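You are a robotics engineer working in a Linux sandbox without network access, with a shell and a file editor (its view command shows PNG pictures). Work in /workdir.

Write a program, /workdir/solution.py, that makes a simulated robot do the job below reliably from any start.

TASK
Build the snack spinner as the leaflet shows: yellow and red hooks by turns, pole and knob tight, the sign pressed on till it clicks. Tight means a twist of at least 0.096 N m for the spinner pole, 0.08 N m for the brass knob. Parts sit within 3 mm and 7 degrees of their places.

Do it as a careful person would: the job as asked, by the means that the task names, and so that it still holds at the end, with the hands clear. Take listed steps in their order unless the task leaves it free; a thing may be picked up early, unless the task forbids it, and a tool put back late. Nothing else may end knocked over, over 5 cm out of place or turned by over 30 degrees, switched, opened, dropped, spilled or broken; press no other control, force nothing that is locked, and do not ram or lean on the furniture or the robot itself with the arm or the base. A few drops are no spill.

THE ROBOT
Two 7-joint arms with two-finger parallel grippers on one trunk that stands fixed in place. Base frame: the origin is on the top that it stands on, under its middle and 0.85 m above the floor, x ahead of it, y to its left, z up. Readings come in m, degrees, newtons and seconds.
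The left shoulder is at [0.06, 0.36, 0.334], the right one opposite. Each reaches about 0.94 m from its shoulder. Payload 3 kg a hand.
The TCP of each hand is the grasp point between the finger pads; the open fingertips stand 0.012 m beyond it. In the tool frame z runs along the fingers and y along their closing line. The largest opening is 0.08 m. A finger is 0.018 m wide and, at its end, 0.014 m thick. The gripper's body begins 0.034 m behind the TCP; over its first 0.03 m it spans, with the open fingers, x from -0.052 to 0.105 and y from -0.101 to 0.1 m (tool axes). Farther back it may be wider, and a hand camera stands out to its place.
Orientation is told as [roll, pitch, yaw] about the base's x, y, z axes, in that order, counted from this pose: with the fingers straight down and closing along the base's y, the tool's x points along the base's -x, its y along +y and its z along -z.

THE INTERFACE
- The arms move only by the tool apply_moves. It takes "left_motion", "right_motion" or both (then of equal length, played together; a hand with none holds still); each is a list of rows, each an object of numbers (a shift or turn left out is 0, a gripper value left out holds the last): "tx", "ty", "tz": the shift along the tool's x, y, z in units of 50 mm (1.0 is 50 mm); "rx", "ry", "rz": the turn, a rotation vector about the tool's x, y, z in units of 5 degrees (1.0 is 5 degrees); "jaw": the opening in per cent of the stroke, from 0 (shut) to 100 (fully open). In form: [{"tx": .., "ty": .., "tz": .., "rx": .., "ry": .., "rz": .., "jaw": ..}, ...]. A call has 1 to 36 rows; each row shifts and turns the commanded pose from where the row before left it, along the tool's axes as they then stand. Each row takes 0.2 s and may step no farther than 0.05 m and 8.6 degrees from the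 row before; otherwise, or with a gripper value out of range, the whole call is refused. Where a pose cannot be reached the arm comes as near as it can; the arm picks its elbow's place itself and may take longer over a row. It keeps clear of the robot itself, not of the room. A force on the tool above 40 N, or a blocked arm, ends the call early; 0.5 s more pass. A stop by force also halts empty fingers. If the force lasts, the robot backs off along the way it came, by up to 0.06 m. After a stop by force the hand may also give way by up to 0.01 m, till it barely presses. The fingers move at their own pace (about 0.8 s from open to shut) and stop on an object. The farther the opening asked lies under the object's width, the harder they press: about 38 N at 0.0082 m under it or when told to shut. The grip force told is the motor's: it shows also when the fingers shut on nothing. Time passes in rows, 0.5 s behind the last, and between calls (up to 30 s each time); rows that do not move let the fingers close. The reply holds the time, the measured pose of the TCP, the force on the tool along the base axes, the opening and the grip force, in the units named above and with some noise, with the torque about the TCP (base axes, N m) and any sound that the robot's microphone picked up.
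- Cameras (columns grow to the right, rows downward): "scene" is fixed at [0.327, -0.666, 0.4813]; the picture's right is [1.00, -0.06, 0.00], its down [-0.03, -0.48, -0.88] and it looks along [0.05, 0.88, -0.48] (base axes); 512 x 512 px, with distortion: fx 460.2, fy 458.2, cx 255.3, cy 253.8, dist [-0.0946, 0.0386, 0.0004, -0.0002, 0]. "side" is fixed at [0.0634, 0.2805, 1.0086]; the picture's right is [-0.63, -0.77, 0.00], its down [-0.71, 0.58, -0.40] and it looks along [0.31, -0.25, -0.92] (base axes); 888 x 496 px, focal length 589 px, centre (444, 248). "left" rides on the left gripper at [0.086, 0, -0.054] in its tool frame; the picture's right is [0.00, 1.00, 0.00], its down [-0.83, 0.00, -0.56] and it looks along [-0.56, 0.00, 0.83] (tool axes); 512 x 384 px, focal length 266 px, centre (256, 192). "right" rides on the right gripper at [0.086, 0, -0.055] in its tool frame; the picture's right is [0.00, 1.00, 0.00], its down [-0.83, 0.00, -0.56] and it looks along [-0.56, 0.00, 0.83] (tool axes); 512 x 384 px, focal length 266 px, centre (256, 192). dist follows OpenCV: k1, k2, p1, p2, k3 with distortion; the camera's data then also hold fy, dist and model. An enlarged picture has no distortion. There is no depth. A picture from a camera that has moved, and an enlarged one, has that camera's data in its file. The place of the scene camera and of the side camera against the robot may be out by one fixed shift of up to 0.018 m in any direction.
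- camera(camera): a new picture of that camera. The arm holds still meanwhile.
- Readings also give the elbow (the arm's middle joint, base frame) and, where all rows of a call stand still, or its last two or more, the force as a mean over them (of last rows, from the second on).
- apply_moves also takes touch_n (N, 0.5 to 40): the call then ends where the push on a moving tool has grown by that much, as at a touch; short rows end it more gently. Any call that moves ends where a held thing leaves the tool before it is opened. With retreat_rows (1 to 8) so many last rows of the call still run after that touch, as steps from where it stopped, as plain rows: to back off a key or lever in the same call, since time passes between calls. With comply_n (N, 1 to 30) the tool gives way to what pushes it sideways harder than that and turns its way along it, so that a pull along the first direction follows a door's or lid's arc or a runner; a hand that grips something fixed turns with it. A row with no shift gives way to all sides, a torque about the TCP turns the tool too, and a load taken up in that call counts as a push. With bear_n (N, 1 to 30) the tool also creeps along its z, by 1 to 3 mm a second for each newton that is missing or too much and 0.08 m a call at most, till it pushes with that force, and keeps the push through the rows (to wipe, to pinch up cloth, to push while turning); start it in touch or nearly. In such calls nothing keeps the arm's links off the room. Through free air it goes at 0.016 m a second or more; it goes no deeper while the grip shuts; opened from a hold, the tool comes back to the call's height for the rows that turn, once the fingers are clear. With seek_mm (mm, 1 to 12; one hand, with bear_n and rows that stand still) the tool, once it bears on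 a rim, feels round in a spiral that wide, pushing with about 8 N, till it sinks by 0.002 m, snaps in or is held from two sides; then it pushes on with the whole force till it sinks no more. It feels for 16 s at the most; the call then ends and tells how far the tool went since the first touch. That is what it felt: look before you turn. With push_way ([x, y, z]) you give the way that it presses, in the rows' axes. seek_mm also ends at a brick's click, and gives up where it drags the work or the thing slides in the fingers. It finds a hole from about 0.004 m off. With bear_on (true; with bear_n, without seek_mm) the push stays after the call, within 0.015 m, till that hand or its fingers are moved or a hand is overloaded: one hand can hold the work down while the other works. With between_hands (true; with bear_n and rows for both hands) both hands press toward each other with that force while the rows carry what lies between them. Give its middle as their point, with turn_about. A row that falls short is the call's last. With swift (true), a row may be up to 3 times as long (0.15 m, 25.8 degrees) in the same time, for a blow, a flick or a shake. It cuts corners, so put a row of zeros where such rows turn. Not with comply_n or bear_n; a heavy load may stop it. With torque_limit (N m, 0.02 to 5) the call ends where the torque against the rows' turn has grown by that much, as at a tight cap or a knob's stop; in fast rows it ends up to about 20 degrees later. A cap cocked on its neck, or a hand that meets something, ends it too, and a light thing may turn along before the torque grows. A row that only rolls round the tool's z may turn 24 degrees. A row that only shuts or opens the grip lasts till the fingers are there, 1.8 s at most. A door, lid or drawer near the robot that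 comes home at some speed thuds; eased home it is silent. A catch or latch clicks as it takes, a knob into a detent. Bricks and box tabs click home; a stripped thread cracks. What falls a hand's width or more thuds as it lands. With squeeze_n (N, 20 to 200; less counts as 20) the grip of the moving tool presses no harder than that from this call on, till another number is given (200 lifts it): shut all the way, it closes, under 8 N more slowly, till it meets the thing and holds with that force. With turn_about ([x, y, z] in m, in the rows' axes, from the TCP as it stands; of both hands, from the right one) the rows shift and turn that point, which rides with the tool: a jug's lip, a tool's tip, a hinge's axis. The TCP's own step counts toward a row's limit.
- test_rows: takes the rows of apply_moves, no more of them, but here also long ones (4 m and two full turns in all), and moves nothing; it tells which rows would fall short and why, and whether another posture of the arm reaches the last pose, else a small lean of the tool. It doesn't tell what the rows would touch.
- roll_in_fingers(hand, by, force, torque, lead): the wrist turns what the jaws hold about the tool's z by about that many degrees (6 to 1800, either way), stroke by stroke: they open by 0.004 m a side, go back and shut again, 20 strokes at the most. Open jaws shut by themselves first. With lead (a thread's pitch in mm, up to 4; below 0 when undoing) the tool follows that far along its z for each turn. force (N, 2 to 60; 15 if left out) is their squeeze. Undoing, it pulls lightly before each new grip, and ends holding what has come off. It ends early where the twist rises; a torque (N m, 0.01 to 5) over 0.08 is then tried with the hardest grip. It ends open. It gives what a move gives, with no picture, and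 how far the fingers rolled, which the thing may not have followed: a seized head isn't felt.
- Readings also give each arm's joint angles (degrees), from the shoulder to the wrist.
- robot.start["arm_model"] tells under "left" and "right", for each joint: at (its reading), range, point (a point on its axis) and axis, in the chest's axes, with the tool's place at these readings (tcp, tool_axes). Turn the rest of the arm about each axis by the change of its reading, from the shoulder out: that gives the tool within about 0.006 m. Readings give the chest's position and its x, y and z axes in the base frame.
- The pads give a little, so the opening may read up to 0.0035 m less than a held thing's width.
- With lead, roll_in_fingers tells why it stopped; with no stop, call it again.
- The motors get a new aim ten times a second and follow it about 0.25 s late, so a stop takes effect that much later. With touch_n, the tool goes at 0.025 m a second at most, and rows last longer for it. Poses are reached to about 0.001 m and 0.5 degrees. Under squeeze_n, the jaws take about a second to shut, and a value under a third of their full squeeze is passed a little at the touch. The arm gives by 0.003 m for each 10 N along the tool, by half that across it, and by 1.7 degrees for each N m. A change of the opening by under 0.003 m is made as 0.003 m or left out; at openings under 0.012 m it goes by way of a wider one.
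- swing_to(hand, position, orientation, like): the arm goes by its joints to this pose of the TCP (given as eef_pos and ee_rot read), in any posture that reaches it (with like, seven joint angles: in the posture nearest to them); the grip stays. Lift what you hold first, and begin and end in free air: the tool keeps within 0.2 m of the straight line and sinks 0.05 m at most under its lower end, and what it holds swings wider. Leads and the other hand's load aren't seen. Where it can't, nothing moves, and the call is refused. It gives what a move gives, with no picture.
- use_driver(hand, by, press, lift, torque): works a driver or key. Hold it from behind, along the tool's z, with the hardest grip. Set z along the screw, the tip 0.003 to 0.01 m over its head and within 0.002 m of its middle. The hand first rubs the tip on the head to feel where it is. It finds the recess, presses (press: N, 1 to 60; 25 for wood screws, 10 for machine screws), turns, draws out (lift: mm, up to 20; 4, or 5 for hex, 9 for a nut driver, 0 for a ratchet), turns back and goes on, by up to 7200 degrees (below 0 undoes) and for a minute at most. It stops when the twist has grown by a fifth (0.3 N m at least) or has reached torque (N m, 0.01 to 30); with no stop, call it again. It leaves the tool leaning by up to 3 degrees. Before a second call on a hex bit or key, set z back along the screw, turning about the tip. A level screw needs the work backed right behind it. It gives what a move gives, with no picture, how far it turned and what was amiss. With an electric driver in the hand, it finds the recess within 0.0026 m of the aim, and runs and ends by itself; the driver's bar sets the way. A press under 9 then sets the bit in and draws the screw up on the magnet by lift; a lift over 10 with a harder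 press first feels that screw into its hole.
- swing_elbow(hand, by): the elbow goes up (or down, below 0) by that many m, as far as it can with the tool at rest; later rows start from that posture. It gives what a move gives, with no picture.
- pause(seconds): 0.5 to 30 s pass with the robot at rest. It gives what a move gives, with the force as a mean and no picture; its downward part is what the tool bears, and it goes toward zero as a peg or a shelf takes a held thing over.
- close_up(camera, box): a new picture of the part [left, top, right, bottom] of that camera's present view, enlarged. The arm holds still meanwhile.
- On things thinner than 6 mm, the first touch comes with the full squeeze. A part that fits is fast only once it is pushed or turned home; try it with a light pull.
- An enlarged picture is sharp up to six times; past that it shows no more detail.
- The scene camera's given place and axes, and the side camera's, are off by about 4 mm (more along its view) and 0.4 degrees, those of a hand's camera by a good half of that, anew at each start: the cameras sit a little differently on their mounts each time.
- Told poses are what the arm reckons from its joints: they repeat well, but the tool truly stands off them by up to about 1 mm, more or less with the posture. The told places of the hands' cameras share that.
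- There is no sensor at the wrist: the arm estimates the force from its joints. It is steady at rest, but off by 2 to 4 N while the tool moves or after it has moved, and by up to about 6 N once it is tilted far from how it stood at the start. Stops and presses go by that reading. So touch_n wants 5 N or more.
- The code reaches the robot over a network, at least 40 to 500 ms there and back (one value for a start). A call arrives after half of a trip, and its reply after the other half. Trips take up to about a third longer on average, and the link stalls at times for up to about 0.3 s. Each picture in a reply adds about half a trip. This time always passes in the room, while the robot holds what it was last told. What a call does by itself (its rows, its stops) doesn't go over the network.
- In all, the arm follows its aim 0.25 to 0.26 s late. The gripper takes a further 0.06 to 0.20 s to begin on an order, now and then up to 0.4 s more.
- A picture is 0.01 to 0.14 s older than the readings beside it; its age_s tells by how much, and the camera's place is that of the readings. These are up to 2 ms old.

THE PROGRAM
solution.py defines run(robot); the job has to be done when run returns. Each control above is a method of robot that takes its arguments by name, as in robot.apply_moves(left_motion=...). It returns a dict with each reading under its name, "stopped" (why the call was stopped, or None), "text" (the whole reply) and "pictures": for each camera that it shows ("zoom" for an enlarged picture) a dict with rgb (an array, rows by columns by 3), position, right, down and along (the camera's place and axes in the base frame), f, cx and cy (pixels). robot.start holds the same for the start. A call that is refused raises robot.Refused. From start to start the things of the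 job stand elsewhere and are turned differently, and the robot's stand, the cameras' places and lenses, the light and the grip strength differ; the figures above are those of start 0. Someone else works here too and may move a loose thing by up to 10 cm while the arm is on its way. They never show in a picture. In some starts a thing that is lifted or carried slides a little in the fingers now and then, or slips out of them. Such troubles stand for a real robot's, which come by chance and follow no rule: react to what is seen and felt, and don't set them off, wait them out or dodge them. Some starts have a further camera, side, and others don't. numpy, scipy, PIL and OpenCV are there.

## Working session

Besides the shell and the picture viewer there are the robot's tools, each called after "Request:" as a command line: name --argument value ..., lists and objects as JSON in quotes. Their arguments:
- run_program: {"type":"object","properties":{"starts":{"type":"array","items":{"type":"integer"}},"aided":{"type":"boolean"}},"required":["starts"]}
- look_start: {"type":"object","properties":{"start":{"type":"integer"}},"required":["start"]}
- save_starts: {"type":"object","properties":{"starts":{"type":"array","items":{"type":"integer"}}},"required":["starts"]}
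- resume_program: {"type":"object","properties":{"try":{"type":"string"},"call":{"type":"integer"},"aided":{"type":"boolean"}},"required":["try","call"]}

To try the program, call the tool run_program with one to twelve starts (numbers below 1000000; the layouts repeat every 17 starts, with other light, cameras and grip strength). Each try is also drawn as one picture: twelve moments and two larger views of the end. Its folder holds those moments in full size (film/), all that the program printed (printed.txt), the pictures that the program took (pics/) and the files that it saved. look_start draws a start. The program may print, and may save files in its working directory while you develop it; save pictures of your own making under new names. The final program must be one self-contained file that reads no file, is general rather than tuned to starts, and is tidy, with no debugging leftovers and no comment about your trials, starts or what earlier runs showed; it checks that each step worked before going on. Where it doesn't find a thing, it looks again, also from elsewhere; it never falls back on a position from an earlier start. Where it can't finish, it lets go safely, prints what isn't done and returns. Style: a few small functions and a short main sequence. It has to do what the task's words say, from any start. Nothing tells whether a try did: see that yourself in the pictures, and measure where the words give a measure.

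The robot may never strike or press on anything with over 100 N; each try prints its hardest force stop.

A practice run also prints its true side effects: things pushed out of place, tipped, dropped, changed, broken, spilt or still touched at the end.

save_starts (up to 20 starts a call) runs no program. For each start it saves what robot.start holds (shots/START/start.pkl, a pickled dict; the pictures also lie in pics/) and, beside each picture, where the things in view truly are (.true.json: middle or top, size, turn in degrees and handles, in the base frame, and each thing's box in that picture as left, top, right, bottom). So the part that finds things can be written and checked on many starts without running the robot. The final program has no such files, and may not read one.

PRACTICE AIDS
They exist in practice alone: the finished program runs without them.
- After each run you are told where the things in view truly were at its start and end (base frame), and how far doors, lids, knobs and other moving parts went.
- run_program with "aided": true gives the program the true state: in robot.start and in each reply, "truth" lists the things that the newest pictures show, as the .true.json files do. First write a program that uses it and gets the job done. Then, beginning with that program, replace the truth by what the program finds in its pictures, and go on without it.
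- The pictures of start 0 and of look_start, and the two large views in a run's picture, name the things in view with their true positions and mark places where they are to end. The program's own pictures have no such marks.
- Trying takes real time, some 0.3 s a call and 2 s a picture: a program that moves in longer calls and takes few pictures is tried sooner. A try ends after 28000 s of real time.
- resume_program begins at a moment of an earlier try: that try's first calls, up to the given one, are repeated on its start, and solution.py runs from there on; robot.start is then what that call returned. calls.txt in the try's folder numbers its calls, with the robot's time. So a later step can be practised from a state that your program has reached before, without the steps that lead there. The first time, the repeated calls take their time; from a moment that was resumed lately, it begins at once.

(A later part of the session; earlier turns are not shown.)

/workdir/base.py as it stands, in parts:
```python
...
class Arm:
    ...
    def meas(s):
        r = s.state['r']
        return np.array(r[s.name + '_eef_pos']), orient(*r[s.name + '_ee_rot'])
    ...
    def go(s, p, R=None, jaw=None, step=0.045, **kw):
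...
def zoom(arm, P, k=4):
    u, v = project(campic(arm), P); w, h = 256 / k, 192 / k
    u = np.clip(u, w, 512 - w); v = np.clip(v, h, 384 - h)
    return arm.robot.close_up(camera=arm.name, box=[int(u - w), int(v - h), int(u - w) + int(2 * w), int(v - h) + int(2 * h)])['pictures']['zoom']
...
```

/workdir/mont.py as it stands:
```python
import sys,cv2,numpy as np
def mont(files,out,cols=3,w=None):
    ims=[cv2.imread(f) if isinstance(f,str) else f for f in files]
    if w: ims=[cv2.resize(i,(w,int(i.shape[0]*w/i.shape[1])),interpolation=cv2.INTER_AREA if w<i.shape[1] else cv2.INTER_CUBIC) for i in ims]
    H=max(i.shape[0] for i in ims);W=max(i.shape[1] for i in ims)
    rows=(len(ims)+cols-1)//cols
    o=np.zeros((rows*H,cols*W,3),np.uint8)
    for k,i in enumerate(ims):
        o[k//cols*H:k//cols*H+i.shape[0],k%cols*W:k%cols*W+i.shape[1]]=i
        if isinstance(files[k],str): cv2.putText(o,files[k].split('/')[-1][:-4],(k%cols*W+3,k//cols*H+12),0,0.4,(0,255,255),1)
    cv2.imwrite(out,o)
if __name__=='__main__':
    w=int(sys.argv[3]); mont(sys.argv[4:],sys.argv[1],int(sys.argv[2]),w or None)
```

View /tmp/m.png

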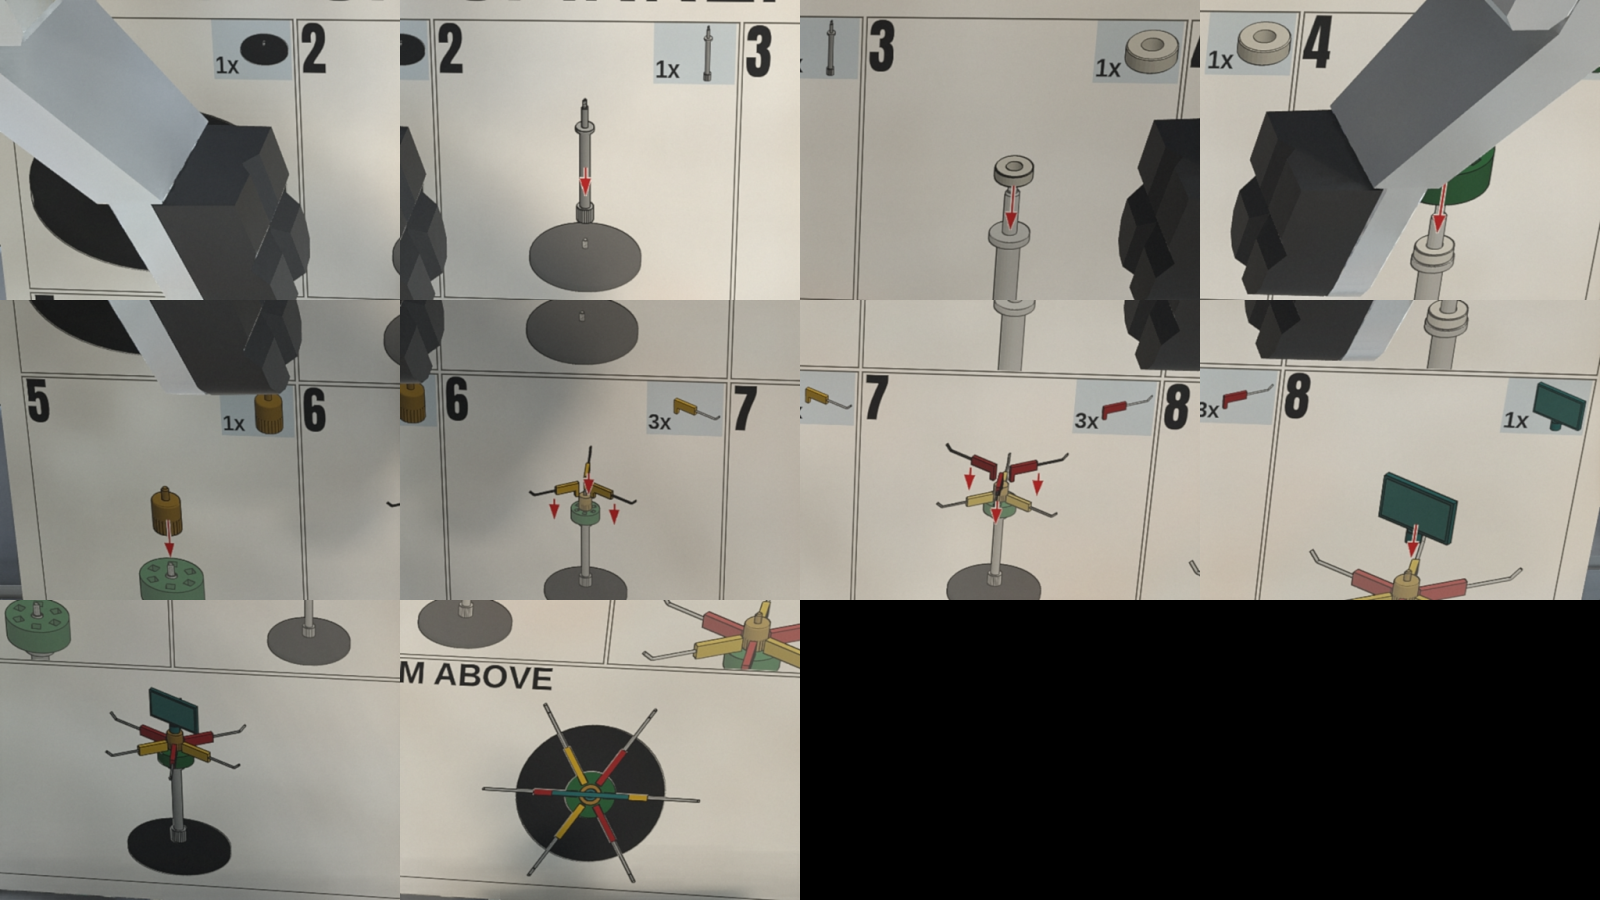

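View /tmp/m2.png

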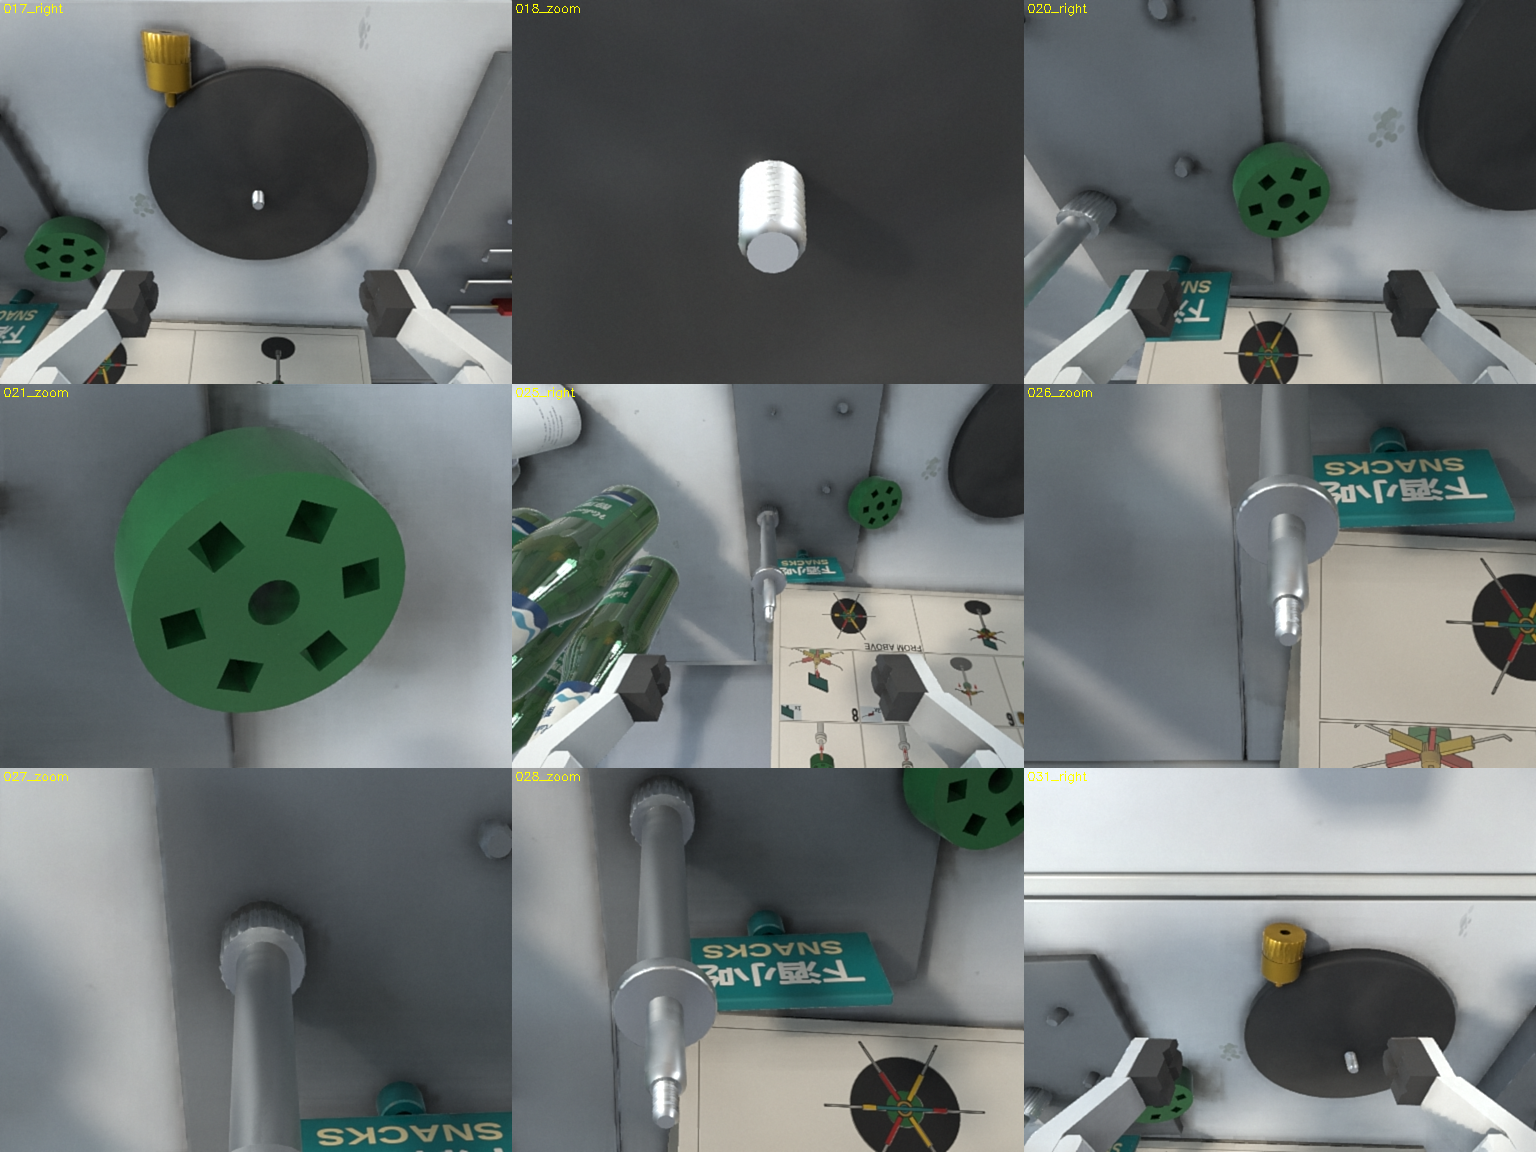

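View /tmp/m3.png

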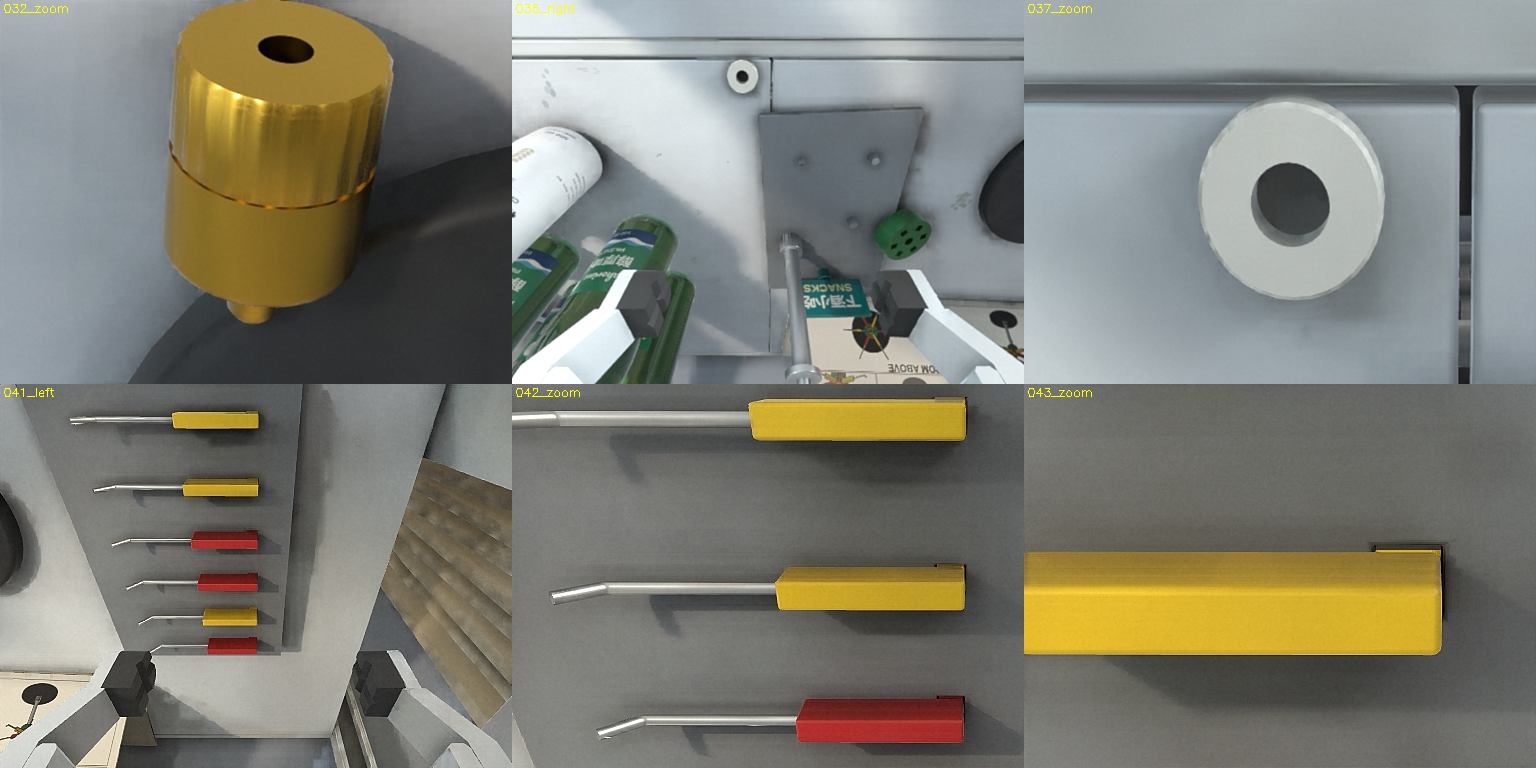

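```bash
cd /workdir; python3 mont.py /tmp/m.png 3 600 shots/{1,3,5,7,9,13}/pics/000_side.png;  python3 mont.py /tmp/m2.png 3 0 shots/{1,5,7,13,14,16}/pics/000_scene.png; grep -o '"name": "brass knob[^}]*' shots/13/pics/*.true.json
```

```text
(no output)
```

View /tmp/m.png

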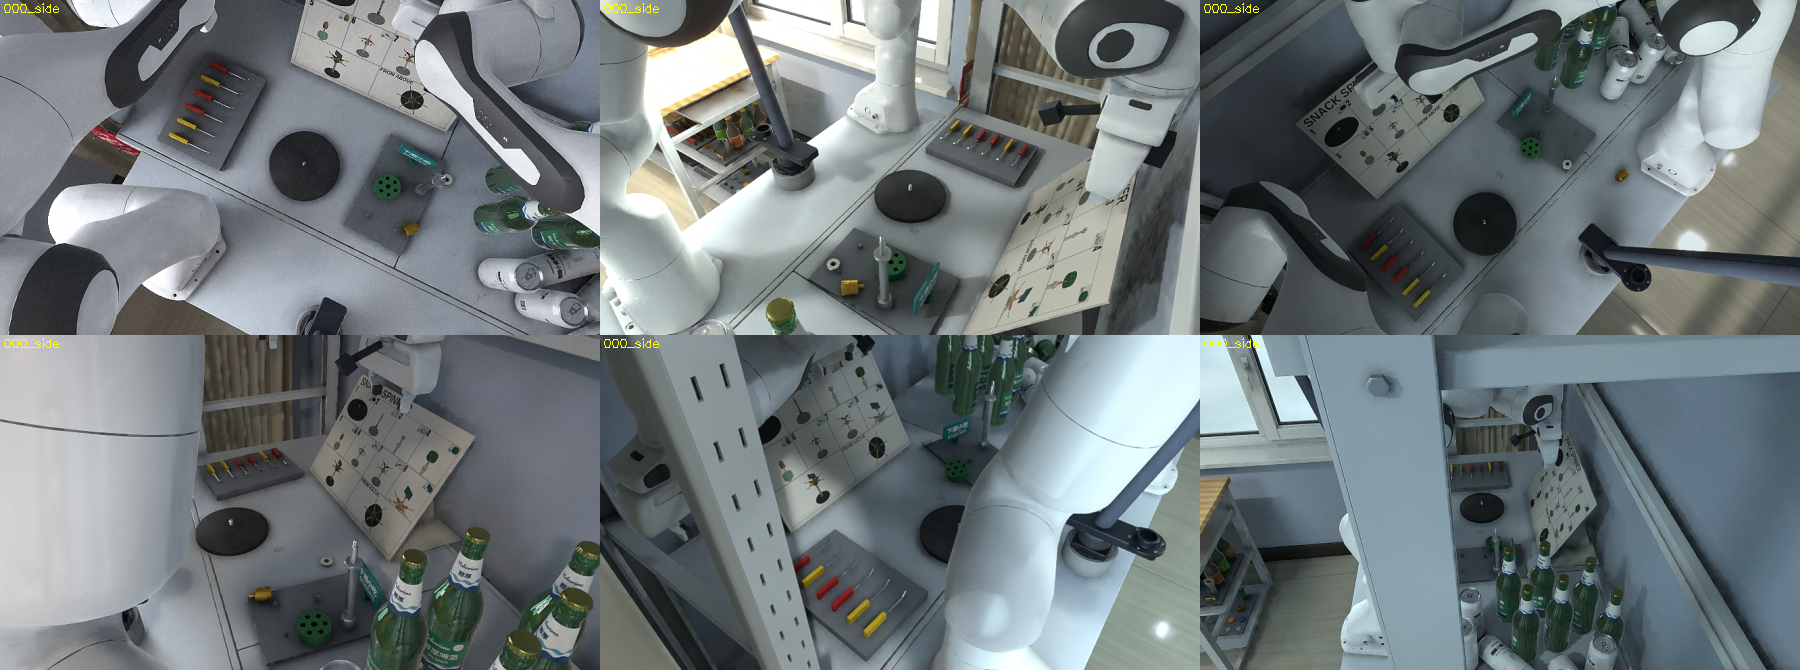

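View /tmp/m2.png

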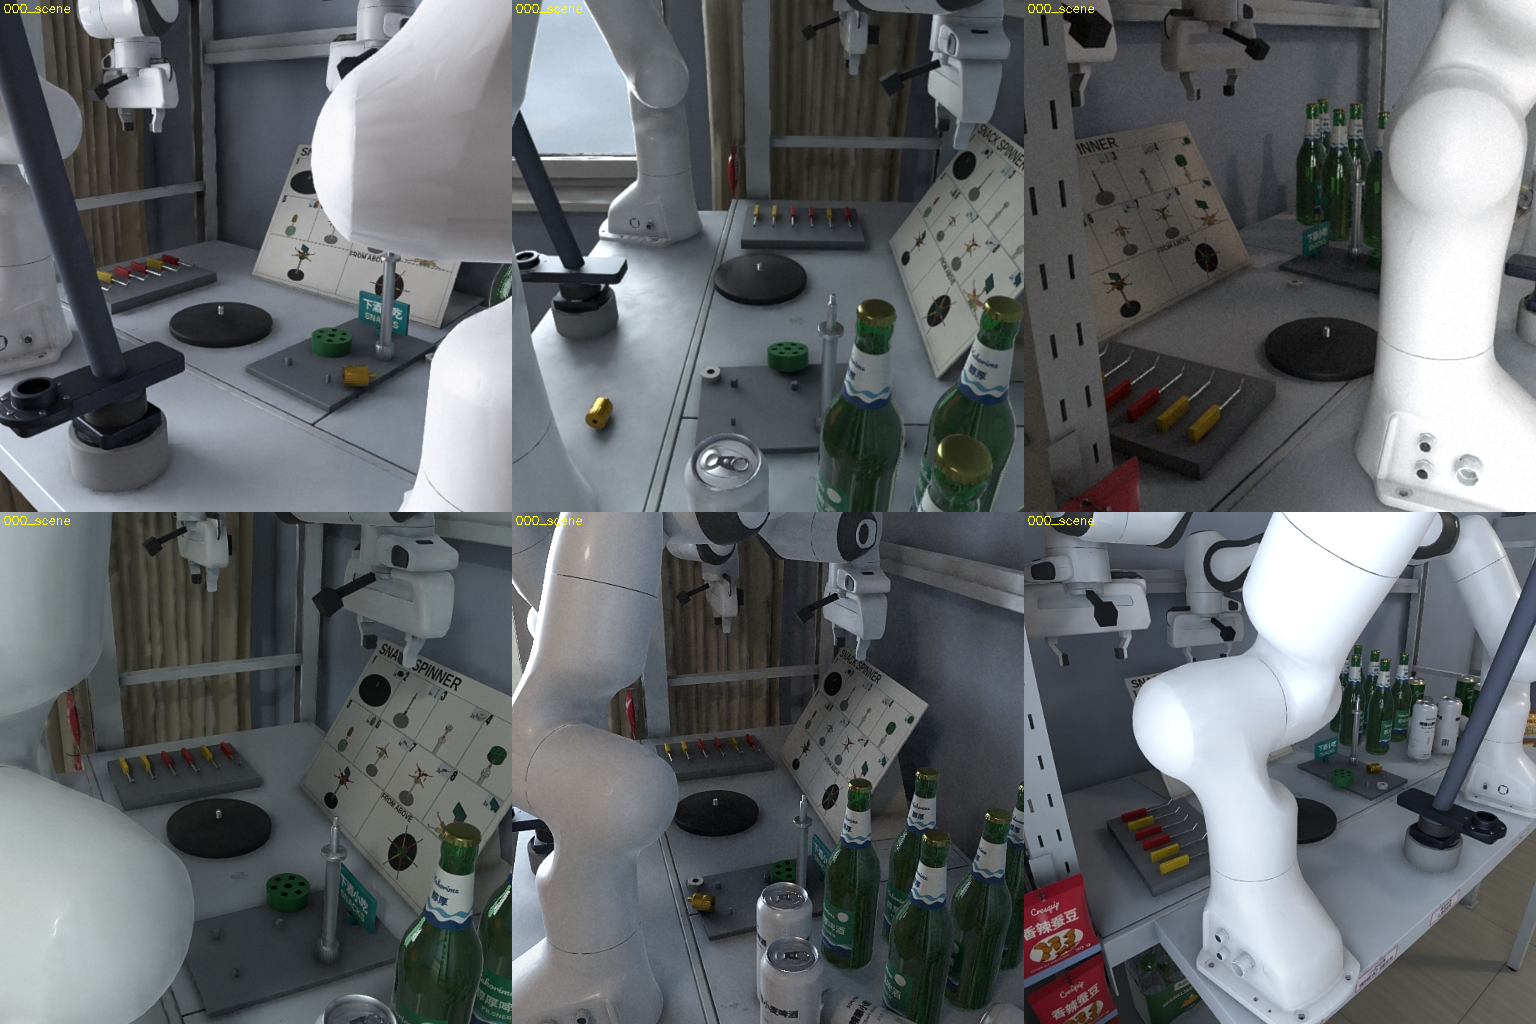

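View /workdir/runs/003_start0/film.png

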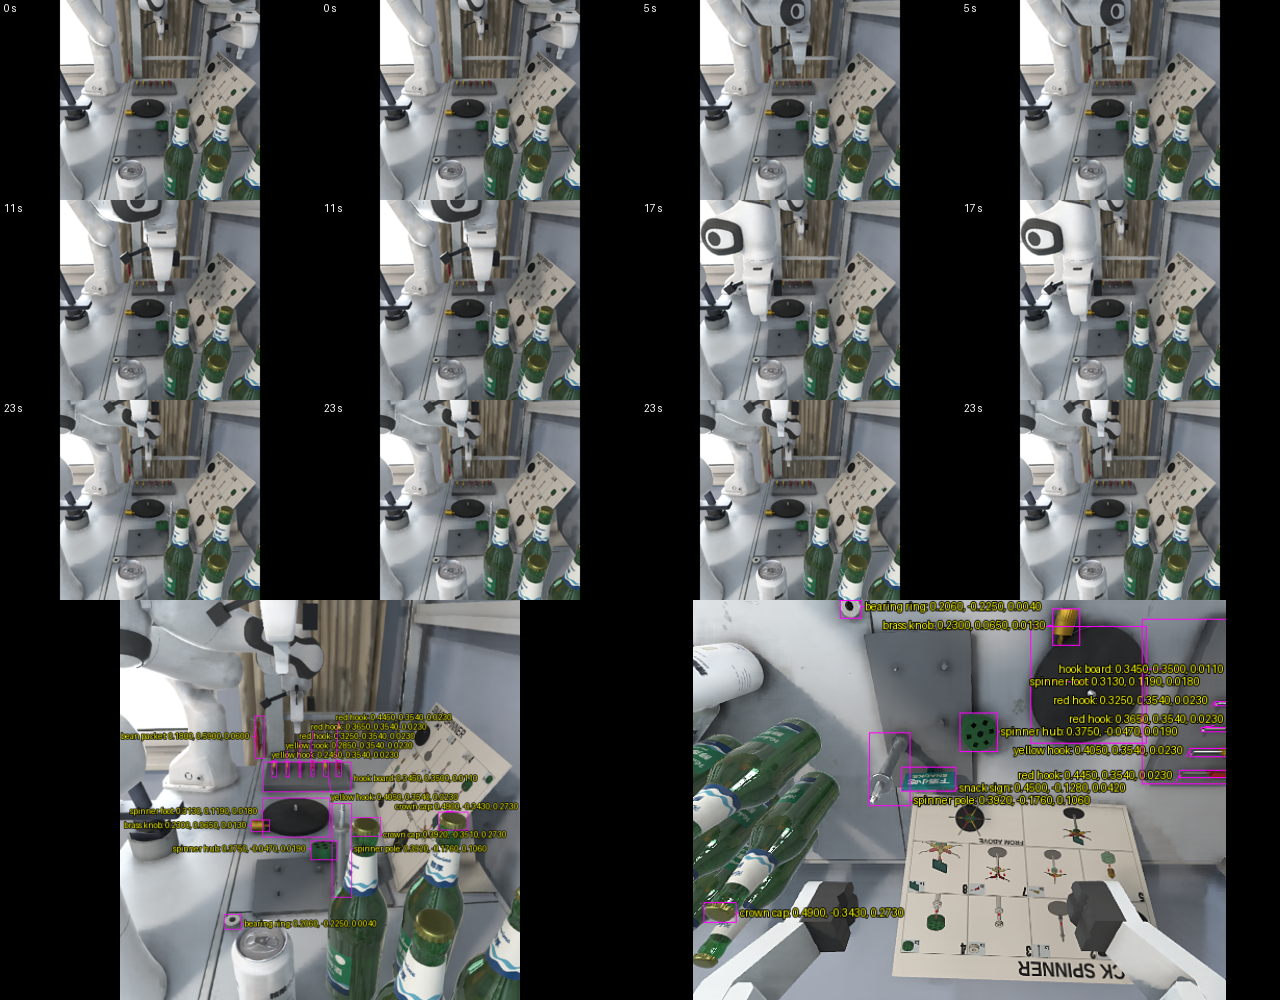

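```bash
cd /workdir; cat > kin.py <<'E'
import numpy as np, pickle
from scipy.spatial.transform import Rotation as Rot
def unit(v): return v/np.linalg.norm(v,axis=-1,keepdims=True)
def zero_model(m,chest):
    """axes and points with all joints at 0"""
    P=np.array(m['point']);A=unit(np.array(m['axis']));T=np.array(m['tcp']);X=np.array(m['tool_axes']).T
    for i in range(7):
        Q=Rot.from_rotvec(-np.radians(m['at'][i])*A[i]).as_matrix()
        P[i+1:]=(P[i+1:]-P[i])@Q.T+P[i];A[i+1:]=A[i+1:]@Q.T;T=Q@(T-P[i])+P[i];X=Q@X
    return P+chest,A,T+chest,X
if __name__=='__main__':
  for s in (0,1,8):
    st=pickle.load(open(f'shots/{s}/start.pkl','rb'))
    np.set_printoptions(precision=4,suppress=True)
    for k in ('left','right'):
        P,A,T,X=zero_model(st['arm_model'][k],np.array(st['chest position']))
        print(s,k); 
        if s==0: print(np.c_[P,A])
        print(P[0],T,X.ravel(),st['arm_model'][k]['range'][6])
E
python3 kin.py
```

```text
0 left
[[ 0.06    0.3601  0.334   0.      0.     -1.    ]
 [ 0.06    0.3601  0.334   0.0001  1.      0.    ]
 [ 0.0601  0.3601  0.65   -0.      0.     -1.    ]
 [ 0.1425  0.3601  0.6501  0.0001  1.     -0.    ]
 [ 0.06    0.3602  1.0342  0.0001 -0.0001 -1.    ]
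 [ 0.06    0.3602  1.0342  0.      1.     -0.0001]
 [-0.028   0.3602  1.1411  0.0001 -0.0001 -1.    ]]
[0.06   0.3601 0.334 ] [-0.028   0.3601  1.2411] [ 1.     -0.     -0.0001  0.      1.      0.0001  0.0001 -0.0001  1.    ] [-209.0, 119.0]
0 right
[[ 0.06   -0.3599  0.334   0.      0.      1.    ]
 [ 0.06   -0.3599  0.334  -0.      1.      0.    ]
 [ 0.06   -0.3599  0.65   -0.0001 -0.      1.    ]
 [ 0.1424 -0.3599  0.65   -0.      1.      0.    ]
 [ 0.0599 -0.3599  1.0341 -0.0001 -0.      1.    ]
 [ 0.0599 -0.3599  1.0341  0.      1.      0.0001]
 [-0.0281 -0.3599  1.1411 -0.     -0.0001  1.    ]]
[ 0.06   -0.3599  0.334 ] [-0.0281 -0.36    1.2411] [ 1.      0.0001 -0.     -0.0001  1.     -0.0001  0.      0.0001  1.    ] [-209.0, 119.0]
1 left
[0.0602 0.36   0.3341] [-0.0278  0.36    1.2412] [ 1.  0. -0. -0.  1.  0.  0. -0.  1.] [-209.0, 119.0]
1 right
[ 0.0602 -0.36    0.3341] [-0.0279 -0.36    1.2412] [ 1.      0.0003 -0.     -0.0003  1.      0.0001  0.     -0.0001  1.    ] [-209.0, 119.0]
8 left
[0.06   0.3599 0.3338] [-0.0281  0.3599  1.2408] [ 1.     -0.0001 -0.0002  0.0001  1.      0.0001  0.0002 -0.0001  1.    ] [-209.0, 119.0]
8 right
[ 0.06   -0.3601  0.3338] [-0.0279 -0.36    1.2409] [ 1.      0.0002  0.0001 -0.0002  1.      0.     -0.0001 -0.      1.    ] [-209.0, 119.0]
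```

```bash
cd /workdir; cat > kin.py <<'E'
import numpy as np
from scipy.spatial.transform import Rotation as Rot
LIMITS = np.array([[-164, 164], [-99, 99], [-164, 164], [6, 174], [-164, 164], [-33, 179], [-209, 119]], float)
UPPER, FORE, HAND = np.array([0.0825, 0, 0.316]), np.array([-0.0825, 0, 0.384]), np.array([-0.088, 0, 0.207])
SH = dict(left=np.array([0.06, 0.36, 0.334]), right=np.array([0.06, -0.36, 0.334]))
SG = dict(left=-1, right=1)
def rot(axis, deg):
    a = np.radians(deg); c, s = np.cos(a), np.sin(a)
    i, j = (axis + 1) % 3, (axis + 2) % 3
    M = np.zeros(np.shape(a) + (3, 3)); M[..., axis, axis] = 1
    M[..., i, i] = M[..., j, j] = c; M[..., j, i] = s; M[..., i, j] = -s
    return M
def fk(name, q):
    q = np.asarray(q, float); g = SG[name]
    R3 = rot(2, g * q[..., 0]) @ rot(1, q[..., 1]) @ rot(2, g * q[..., 2])
    R4 = R3 @ rot(1, q[..., 3]); R6 = R4 @ rot(2, g * q[..., 4]) @ rot(1, q[..., 5])
    E = SH[name] + R3 @ UPPER; W = E + R4 @ FORE
    return W + R6 @ HAND, R6 @ rot(2, g * q[..., 6]), E, W
def ik(name, p, R, step=2., margin=3):
    g = SG[name]
    q7 = np.tile(np.arange(LIMITS[6, 0], LIMITS[6, 1], step), 2); n = len(q7) // 2
    R6 = R @ rot(2, -g * q7)
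    d = p - R6 @ HAND - SH[name]
    a, b = np.linalg.norm(UPPER), np.linalg.norm(FORE)
    with np.errstate(invalid='ignore'):
        q4 = np.degrees(np.arccos(((d ** 2).sum(1) - a * a - b * b) / (2 * a * b)) + np.arccos(UPPER @ FORE / a / b))
        d4 = rot(1, -q4) @ UPPER + FORE
        d6 = np.einsum('nij,ni->nj', R6, d)
        q5 = np.degrees(np.arcsin(-d6[:, 1] / d4[:, 0]))
    q5[n:] = 180 - q5[n:]
    q6 = np.degrees(np.arctan2(d4[:, 0] * np.cos(np.radians(q5)), d4[:, 2]) - np.arctan2(d6[:, 0], d6[:, 2]))
    R3 = R6 @ rot(1, -q6) @ rot(2, -q5) @ rot(1, -q4)
    q1, q3 = np.degrees(np.arctan2(R3[:, 1, 2], R3[:, 0, 2])), np.degrees(np.arctan2(R3[:, 2, 1], -R3[:, 2, 0]))
    q2 = np.degrees(np.arccos(np.clip(R3[:, 2, 2], -1, 1)))
    q = np.r_[np.c_[g * q1, q2, g * q3, q4, g * q5, q6, q7], np.c_[g * q1 + 180, -q2, g * q3 + 180, q4, g * q5, q6, q7]]
    mid = LIMITS.mean(1); q = (q - mid + 180) % 360 - 180 + mid
    return q[((q > LIMITS[:, 0] + margin) & (q < LIMITS[:, 1] - margin)).all(1)]
R0 = np.diag([-1.0, 1.0, -1.0])
def orient(roll=0, pitch=0, yaw=0):
    return Rot.from_euler('xyz', [roll, pitch, yaw], degrees=True).as_matrix() @ R0
E
cat > t.py <<'E'
from kin import *
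np.set_printoptions(precision=3,suppress=True,linewidth=150)
print(fk('left',[-30.9, -26.1, 2.2, 152.2, 1.3, 53.9, -29.6]))
def rep(name,p,yaws=range(-180,180,30),**kw):
    out=[]
    for y in yaws:
        R=orient(0,0,y)
        if 'tilt' in kw: R=R@rot(1,kw['tilt'])
        q=ik(name,np.array(p),R)
        if len(q):
            P,RR,E,W=fk(name,q); assert abs(P-p).max()<1e-6
            i=E[:,2].argmax(); out.append(f'{y}:{E[i,0]:.2f},{E[i,1]:.2f},{E[i,2]:.2f}')
        else: out.append(f'{y}:-')
    print(name,p,' '.join(out))
for p in ([0.245,0.38,0.03],[0.245,0.49,0.03],[0.445,0.38,0.03],[0.258,0.218,0.2],[0.258,0.218,0.3],[0.37,0.095,0.2],[0.2,-0.225,0.01],[0.092,-0.206,0.013],[0.48,-0.2,0.01]):
    for n in ('left','right'): rep(n,p,range(-180,180,45))
E
python3 t.py
```

```text
(array([0.395, 0.543, 0.287]), array([[-1.   , -0.002,  0.001],
       [-0.002,  1.   , -0.001],
       [-0.001, -0.001, -1.   ]]), array([0.006, 0.324, 0.654]), array([0.319, 0.5  , 0.494]))
left [0.245, 0.38, 0.03] -180:0.19,0.29,0.62 -135:0.18,0.46,0.62 -90:0.19,0.29,0.62 -45:0.18,0.46,0.62 0:0.19,0.29,0.62 45:0.19,0.29,0.62 90:0.19,0.29,0.62 135:0.18,0.46,0.62
right [0.245, 0.38, 0.03] -180:0.13,-0.05,0.40 -135:0.14,-0.05,0.40 -90:0.13,-0.05,0.40 -45:0.11,-0.04,0.40 0:0.13,-0.05,0.40 45:0.14,-0.05,0.40 90:0.13,-0.05,0.40 135:0.14,-0.05,0.40
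left [0.245, 0.49, 0.03] -180:0.13,0.50,0.62 -135:0.21,0.38,0.62 -90:0.13,0.50,0.62 -45:0.21,0.38,0.62 0:0.13,0.50,0.62 45:0.21,0.38,0.62 90:0.21,0.38,0.62 135:0.21,0.38,0.62
right [0.245, 0.49, 0.03] -180:- -135:- -90:- -45:- 0:- 45:- 90:- 135:-
left [0.445, 0.38, 0.03] -180:0.23,0.37,0.61 -135:0.23,0.37,0.61 -90:0.23,0.37,0.61 -45:0.23,0.37,0.61 0:0.23,0.37,0.61 45:0.23,0.37,0.61 90:0.23,0.37,0.61 135:0.24,0.34,0.61
right [0.445, 0.38, 0.03] -180:- -135:- -90:- -45:- 0:- 45:- 90:- 135:-
left [0.258, 0.218, 0.2] -180:- -135:- -90:- -45:- 0:- 45:- 90:- 135:-
right [0.258, 0.218, 0.2] -180:0.12,-0.19,0.60 -135:0.12,-0.19,0.60 -90:0.12,-0.19,0.60 -45:0.11,-0.18,0.60 0:0.12,-0.19,0.60 45:0.12,-0.19,0.60 90:0.12,-0.19,0.60 135:0.12,-0.19,0.60
left [0.258, 0.218, 0.3] -180:-0.13,0.49,0.56 -135:-0.13,0.50,0.56 -90:-0.13,0.49,0.56 -45:-0.13,0.50,0.56 0:-0.13,0.49,0.56 45:-0.13,0.50,0.56 90:-0.17,0.44,0.56 135:-0.13,0.50,0.56
right [0.258, 0.218, 0.3] -180:0.11,-0.22,0.62 -135:0.11,-0.22,0.62 -90:0.11,-0.22,0.62 -45:0.10,-0.22,0.62 0:0.11,-0.22,0.62 45:0.11,-0.22,0.62 90:0.11,-0.22,0.62 135:0.11,-0.22,0.62
left [0.37, 0.095, 0.2] -180:0.08,0.35,0.66 -135:0.07,0.35,0.66 -90:0.08,0.35,0.66 -45:0.07,0.35,0.66 0:0.08,0.35,0.66 45:0.07,0.35,0.66 90:0.03,0.29,0.65 135:0.07,0.35,0.66
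right [0.37, 0.095, 0.2] -180:0.14,-0.24,0.63 -135:0.14,-0.25,0.63 -90:0.18,-0.27,0.63 -45:0.14,-0.25,0.63 0:0.14,-0.24,0.63 45:0.14,-0.25,0.63 90:0.14,-0.24,0.63 135:0.14,-0.25,0.63
left [0.2, -0.225, 0.01] -180:0.12,0.10,0.52 -135:0.12,0.10,0.52 -90:0.12,0.10,0.52 -45:0.12,0.10,0.52 0:0.12,0.10,0.52 45:0.10,0.10,0.52 90:0.12,0.10,0.52 135:0.12,0.10,0.52
right [0.2, -0.225, 0.01] -180:0.11,-0.18,0.60 -135:0.24,-0.32,0.60 -90:0.11,-0.18,0.60 -45:0.24,-0.32,0.60 0:0.11,-0.18,0.60 45:0.24,-0.32,0.60 90:0.11,-0.18,0.60 135:0.24,-0.32,0.60
left [0.092, -0.206, 0.013] -180:0.08,0.11,0.54 -135:0.07,0.11,0.54 -90:0.08,0.11,0.54 -45:0.07,0.11,0.54 0:0.08,0.11,0.54 45:0.01,0.11,0.53 90:0.08,0.11,0.54 135:0.07,0.11,0.54
right [0.092, -0.206, 0.013] -180:0.17,-0.23,0.61 -135:0.18,-0.23,0.61 -90:0.01,-0.19,0.61 -45:0.18,-0.23,0.61 0:0.01,-0.19,0.61 45:0.18,-0.23,0.61 90:0.01,-0.19,0.61 135:0.18,-0.23,0.61
left [0.48, -0.2, 0.01] -180:0.24,0.12,0.46 -135:0.24,0.12,0.46 -90:0.24,0.12,0.46 -45:0.24,0.12,0.46 0:0.24,0.12,0.46 45:0.24,0.12,0.46 90:0.28,0.15,0.45 135:0.24,0.12,0.46
right [0.48, -0.2, 0.01] -180:0.26,-0.28,0.58 -135:0.26,-0.28,0.58 -90:0.26,-0.28,0.58 -45:0.26,-0.28,0.58 0:0.26,-0.28,0.58 45:0.26,-0.28,0.58 90:0.26,-0.28,0.58 135:0.26,-0.28,0.58
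```

```bash
cd /workdir; cat >> base.py <<'E'
def eul(R): return Rot.from_matrix(R @ R0).as_euler('xyz', degrees=True)
def swing(arm, p, R, like=None):
    kw = {} if like is None else dict(like=[float(x) for x in like])
    t0=arm.state['r']['time_s']
    try: r = arm.robot.swing_to(hand=arm.name, position=[float(x) for x in p], orientation=[float(x) for x in eul(R)], **kw)
    except arm.robot.Refused as e:
        print('refused', e); return
    arm.state['r'] = r; arm.p, arm.R = arm.meas()
    print(arm.name, 'swing', np.round(p, 3), 'err', np.round((arm.p - p) * 1000, 1), 'q', r[arm.name + '_joint angles'], 'like', None if like is None else np.round(like), r['stopped'], round(r['time_s']-t0,1))
    return r
def Q(arm): return np.array(arm.state['r'][arm.name + '_joint angles'])
def near(arm,p,R,q0=None):
    q=ik(arm.name,np.array(p),R); q0=Q(arm) if q0 is None else q0
    return q[((q-q0)**2).sum(1).argmin()]
E
cat > e1.py <<'E'
def run(robot):
    st={'r':robot.start}
    R=Arm(robot,'right',st); L=Arm(robot,'left',st)
    R.go([0.42,-0.1,0.36],orient(0,0,0))
    L.go([0.42,0.32,0.30],orient(0,0,0))
    def s(p,Rm): swing(R,np.array(p),Rm,near(R,p,Rm))
    # look at the left hand from the side
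    s([0.42,0.02,0.30],orient(0,0,90)@rot(1,45)); robot.camera(camera='right')
    zoom(R,L.p+[0,0,0.04],2.5)
    L.go(L.p,orient(0,0,90)); zoom(R,L.p+[0,0,0.04],2.5); robot.camera(camera='right')
    L.go(L.p,jaw=0); L.go(L.p,jaw=0); zoom(R,L.p+[0,0,0.01],6)
    L.go(L.p,orient(0,0,0),jaw=100); zoom(R,L.p+[0,0,0.01],6)
    L.go([0.42,0.42,0.40],orient(0,0,0))
    s([0.42,0.0,0.40],orient(0,0,90)@rot(1,70)); robot.camera(camera='right')
    s([0.45,0.0,0.45],orient(0,0,0)@rot(1,80)); robot.camera(camera='right')
    s([0.45,-0.1,0.45],orient(0,0,0)); 
    s([0.40,-0.1,0.40],orient(0,0,-90)@rot(1,10)); robot.camera(camera='right')
    s([0.40,-0.1,0.45],orient(0,0,-90)@rot(1,50)); robot.camera(camera='right')
    s([0.40,-0.2,0.45],orient(0,0,0)); 
    def s(p,Rm): swing(L,np.array(p),Rm,near(L,p,Rm))
    s([0.40,0.1,0.35],orient(0,0,0));
    s([0.40,0.1,0.35],orient(0,0,-150));robot.camera(camera='left')
    s([0.35,0.1,0.35],orient(0,0,-170)@rot(1,40));robot.camera(camera='left')
    s([0.40,0.1,0.35],orient(0,0,0));
    s([0.40,0.25,0.35],orient(0,0,110)@rot(1,20));robot.camera(camera='left')
E
cat kin.py base.py e1.py > solution.py; cat > last.sh <<'E'
ls -d /workdir/runs/* | tail -1
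E
```

```text
(no output)
```

Request:
run_program --starts '[0]'

```text
start 0: the program ran to its end; ended at 43 s after 32 calls; force stops 1, the hardest at 40 N; side effects: none; picture: runs/004_start0/film.png
truly, at the start (base frame, m): spinner foot middle [0.313, 0.119, 0.018], turned -63.0 degrees; bearing ring middle [0.206, -0.225, 0.004], turned 179.0 degrees; spinner hub middle [0.375, -0.047, 0.019], turned -82.0 degrees; yellow hook middle [0.245, 0.354, 0.023], turned -90.0 degrees; yellow hook middle [0.285, 0.354, 0.023], turned -90.0 degrees; red hook middle [0.325, 0.354, 0.023], turned -90.0 degrees; red hook middle [0.365, 0.354, 0.023], turned -90.0 degrees; yellow hook middle [0.405, 0.354, 0.023], turned -90.0 degrees; red hook middle [0.445, 0.354, 0.023], turned -90.0 degrees; spinner pole middle [0.392, -0.176, 0.106], turned -88.0 degrees; brass knob middle [0.23, 0.065, 0.013], turned 87.0 degrees; snack sign middle [0.45, -0.128, 0.042], turned -88.0 degrees; spinner leaflet middle [0.613, 0.038, 0.133], turned -94.0 degrees; right curtain middle [0.175, 0.723, 0.359], slid to 0.6446 (shut 0.0, open 0.806); bean packet middle [0.18, 0.59, 0.06], turned -90.0 degrees; hook board middle [0.345, 0.35, 0.011], turned -90.0 degrees
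truly, at the end (base frame, m): spinner foot middle [0.313, 0.119, 0.018], turned -63.0 degrees; bearing ring middle [0.206, -0.225, 0.004], turned 179.0 degrees; spinner hub middle [0.375, -0.047, 0.019], turned -82.0 degrees; yellow hook middle [0.245, 0.354, 0.023], turned -90.0 degrees; yellow hook middle [0.285, 0.354, 0.023], turned -90.0 degrees; red hook middle [0.325, 0.354, 0.023], turned -90.0 degrees; red hook middle [0.365, 0.354, 0.023], turned -90.0 degrees; yellow hook middle [0.405, 0.354, 0.023], turned -90.0 degrees; red hook middle [0.445, 0.354, 0.023], turned -90.0 degrees; spinner pole middle [0.392, -0.176, 0.106], turned -88.0 degrees; brass knob middle [0.23, 0.065, 0.013], turned 87.0 degrees; snack sign middle [0.45, -0.128, 0.042], turned -88.0 degrees; crown cap middle [0.392, -0.351, 0.273], turned -76.0 degrees; crown cap middle [0.49, -0.343, 0.273], turned -52.0 degrees; crown cap middle [0.421, -0.485, 0.273], turned -98.0 degrees; crown cap middle [0.513, -0.463, 0.273], turned -112.0 degrees
truly, parts that move: right curtain slides from 0 (shut) to 806 (open) mm: 644.6 at the start, 644.6 to 644.6 on the way, 644.6 at the end
 0.3] rot [0.0, -0.1, 0.0] F [0.8, -1.0, 1.2] w 0.08 None []
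left go [0.42 0.32 0.3 ] err [-0.2 -0.4  0.1] rot [0.1, 0.0, 0.1] F [-0.3, 0.0, -0.3] w 0.08 None []
refused it found no way there; nothing moved
left go [0.42 0.32 0.3 ] err [0.  0.3 0.4] rot [0.2, -0.2, 89.9] F [-0.6, -0.2, 0.0] w 0.08 None []
left go [0.42 0.32 0.3 ] err [0.  0.3 0.4] rot [0.1, -0.2, 89.8] F [-0.7, -0.2, 0.0] w 0.0 None []
left go [0.42 0.32 0.3 ] err [0.  0.3 0.4] rot [0.1, -0.2, 89.8] F [-0.6, -0.2, 0.0] w 0.0 None []
left go [0.42 0.32 0.3 ] err [ 0.3 -0.1  0. ] rot [-0.1, 0.2, 0.0] F [-0.9, -2.0, -0.4] w 0.0797 None []
left go [0.42 0.42 0.4 ] err [ 0.1 -1.   0.3] rot [-0.2, 0.2, 0.0] F [-0.7, -0.6, 0.5] w 0.0797 None []
right swing [0.42 0.   0.4 ] err [0.4 0.1 0. ] q [50.9, 28.8, 12.4, 79.1, -42.0, 134.8, -36.9] like [ 52.  29.  11.  79. -42. 134. -37.] None 2.4
right swing [0.45 0.   0.45] err [-33.4   4.2 -43.7] q [25.8, 36.3, 12.0, 66.8, 29.3, 141.5, 36.4] like [ 19.  38.  12.  64.  48. 143.  55.] stopped (right hand): the force on the tool passed its limit at 40 N (the readings are from after the stop); the commanded pose is now the measured one 2.6
right swing [ 0.45 -0.1   0.45] err [-0.2  0.1  0.2] q [21.3, -17.2, 10.8, 119.5, 3.2, 77.2, 31.2] like [ 22. -17.  11. 119.   3.  77.  31.] None 2.4
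right swing [ 0.4 -0.1  0.4] err [-0.3 -0.5  0. ] q [8.5, -29.1, 22.2, 136.6, 20.9, 67.2, 110.9] like [  9. -29.  22. 137.  21.  67. 111.] None 2.6
right swing [ 0.4  -0.1   0.45] err [-0.1 -0.3  0.3] q [18.7, -35.5, 2.7, 145.2, 56.0, 62.2, 87.0] like [ 19. -36.   2. 145.  56.  62.  87.] None 1.7
right swing [ 0.4  -0.2   0.45] err [-0.3  0.  -0.3] q [19.9, -33.4, 4.1, 133.5, 2.3, 80.0, 22.9] like [ 20. -33.   4. 133.   2.  80.  23.] None 2.4
left swing [0.4  0.1  0.35] err [0.3 0.5 0.3] q [-7.0, -28.6, 39.9, 137.8, 19.6, 66.3, 21.3] like [ -7. -29.  40. 138.  20.  66.  21.] None 2.4
left swing [0.4  0.1  0.35] err [0.6 0.4 0.3] q [19.3, -22.6, 16.6, 138.6, 7.0, 63.2, -118.3] like [  18.  -23.   18.  139.    8.   63. -119.] None 4.0
left swing [0.35 0.1  0.35] err [-0.2  0.8 -0.2] q [19.6, -45.3, 32.3, 161.4, -18.1, 37.6, -109.6] like [  18.  -46.   34.  161.  -16.   37. -111.] None 1.5
left swing [0.4  0.1  0.35] err [ 0.2 -0.2 -0.1] q [-11.7, -30.5, 43.9, 137.6, 22.4, 67.1, 18.9] like [-11. -30.  44. 138.  22.  67.  19.] None 3.9
left swing [0.4  0.25 0.35] err [0.1 0.4 0.1] q [-28.6, -49.9, 33.1, 154.3, 47.1, 71.6, 89.3] like [-29. -50.  34. 154.  47.  72.  89.] None 2.4
```

```bash
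cd /workdir; python3 mont.py /tmp/m.png 4 400 $(ls $(sh last.sh)/pics/*.png | grep -v 000_)
```

```text
(no output)
```

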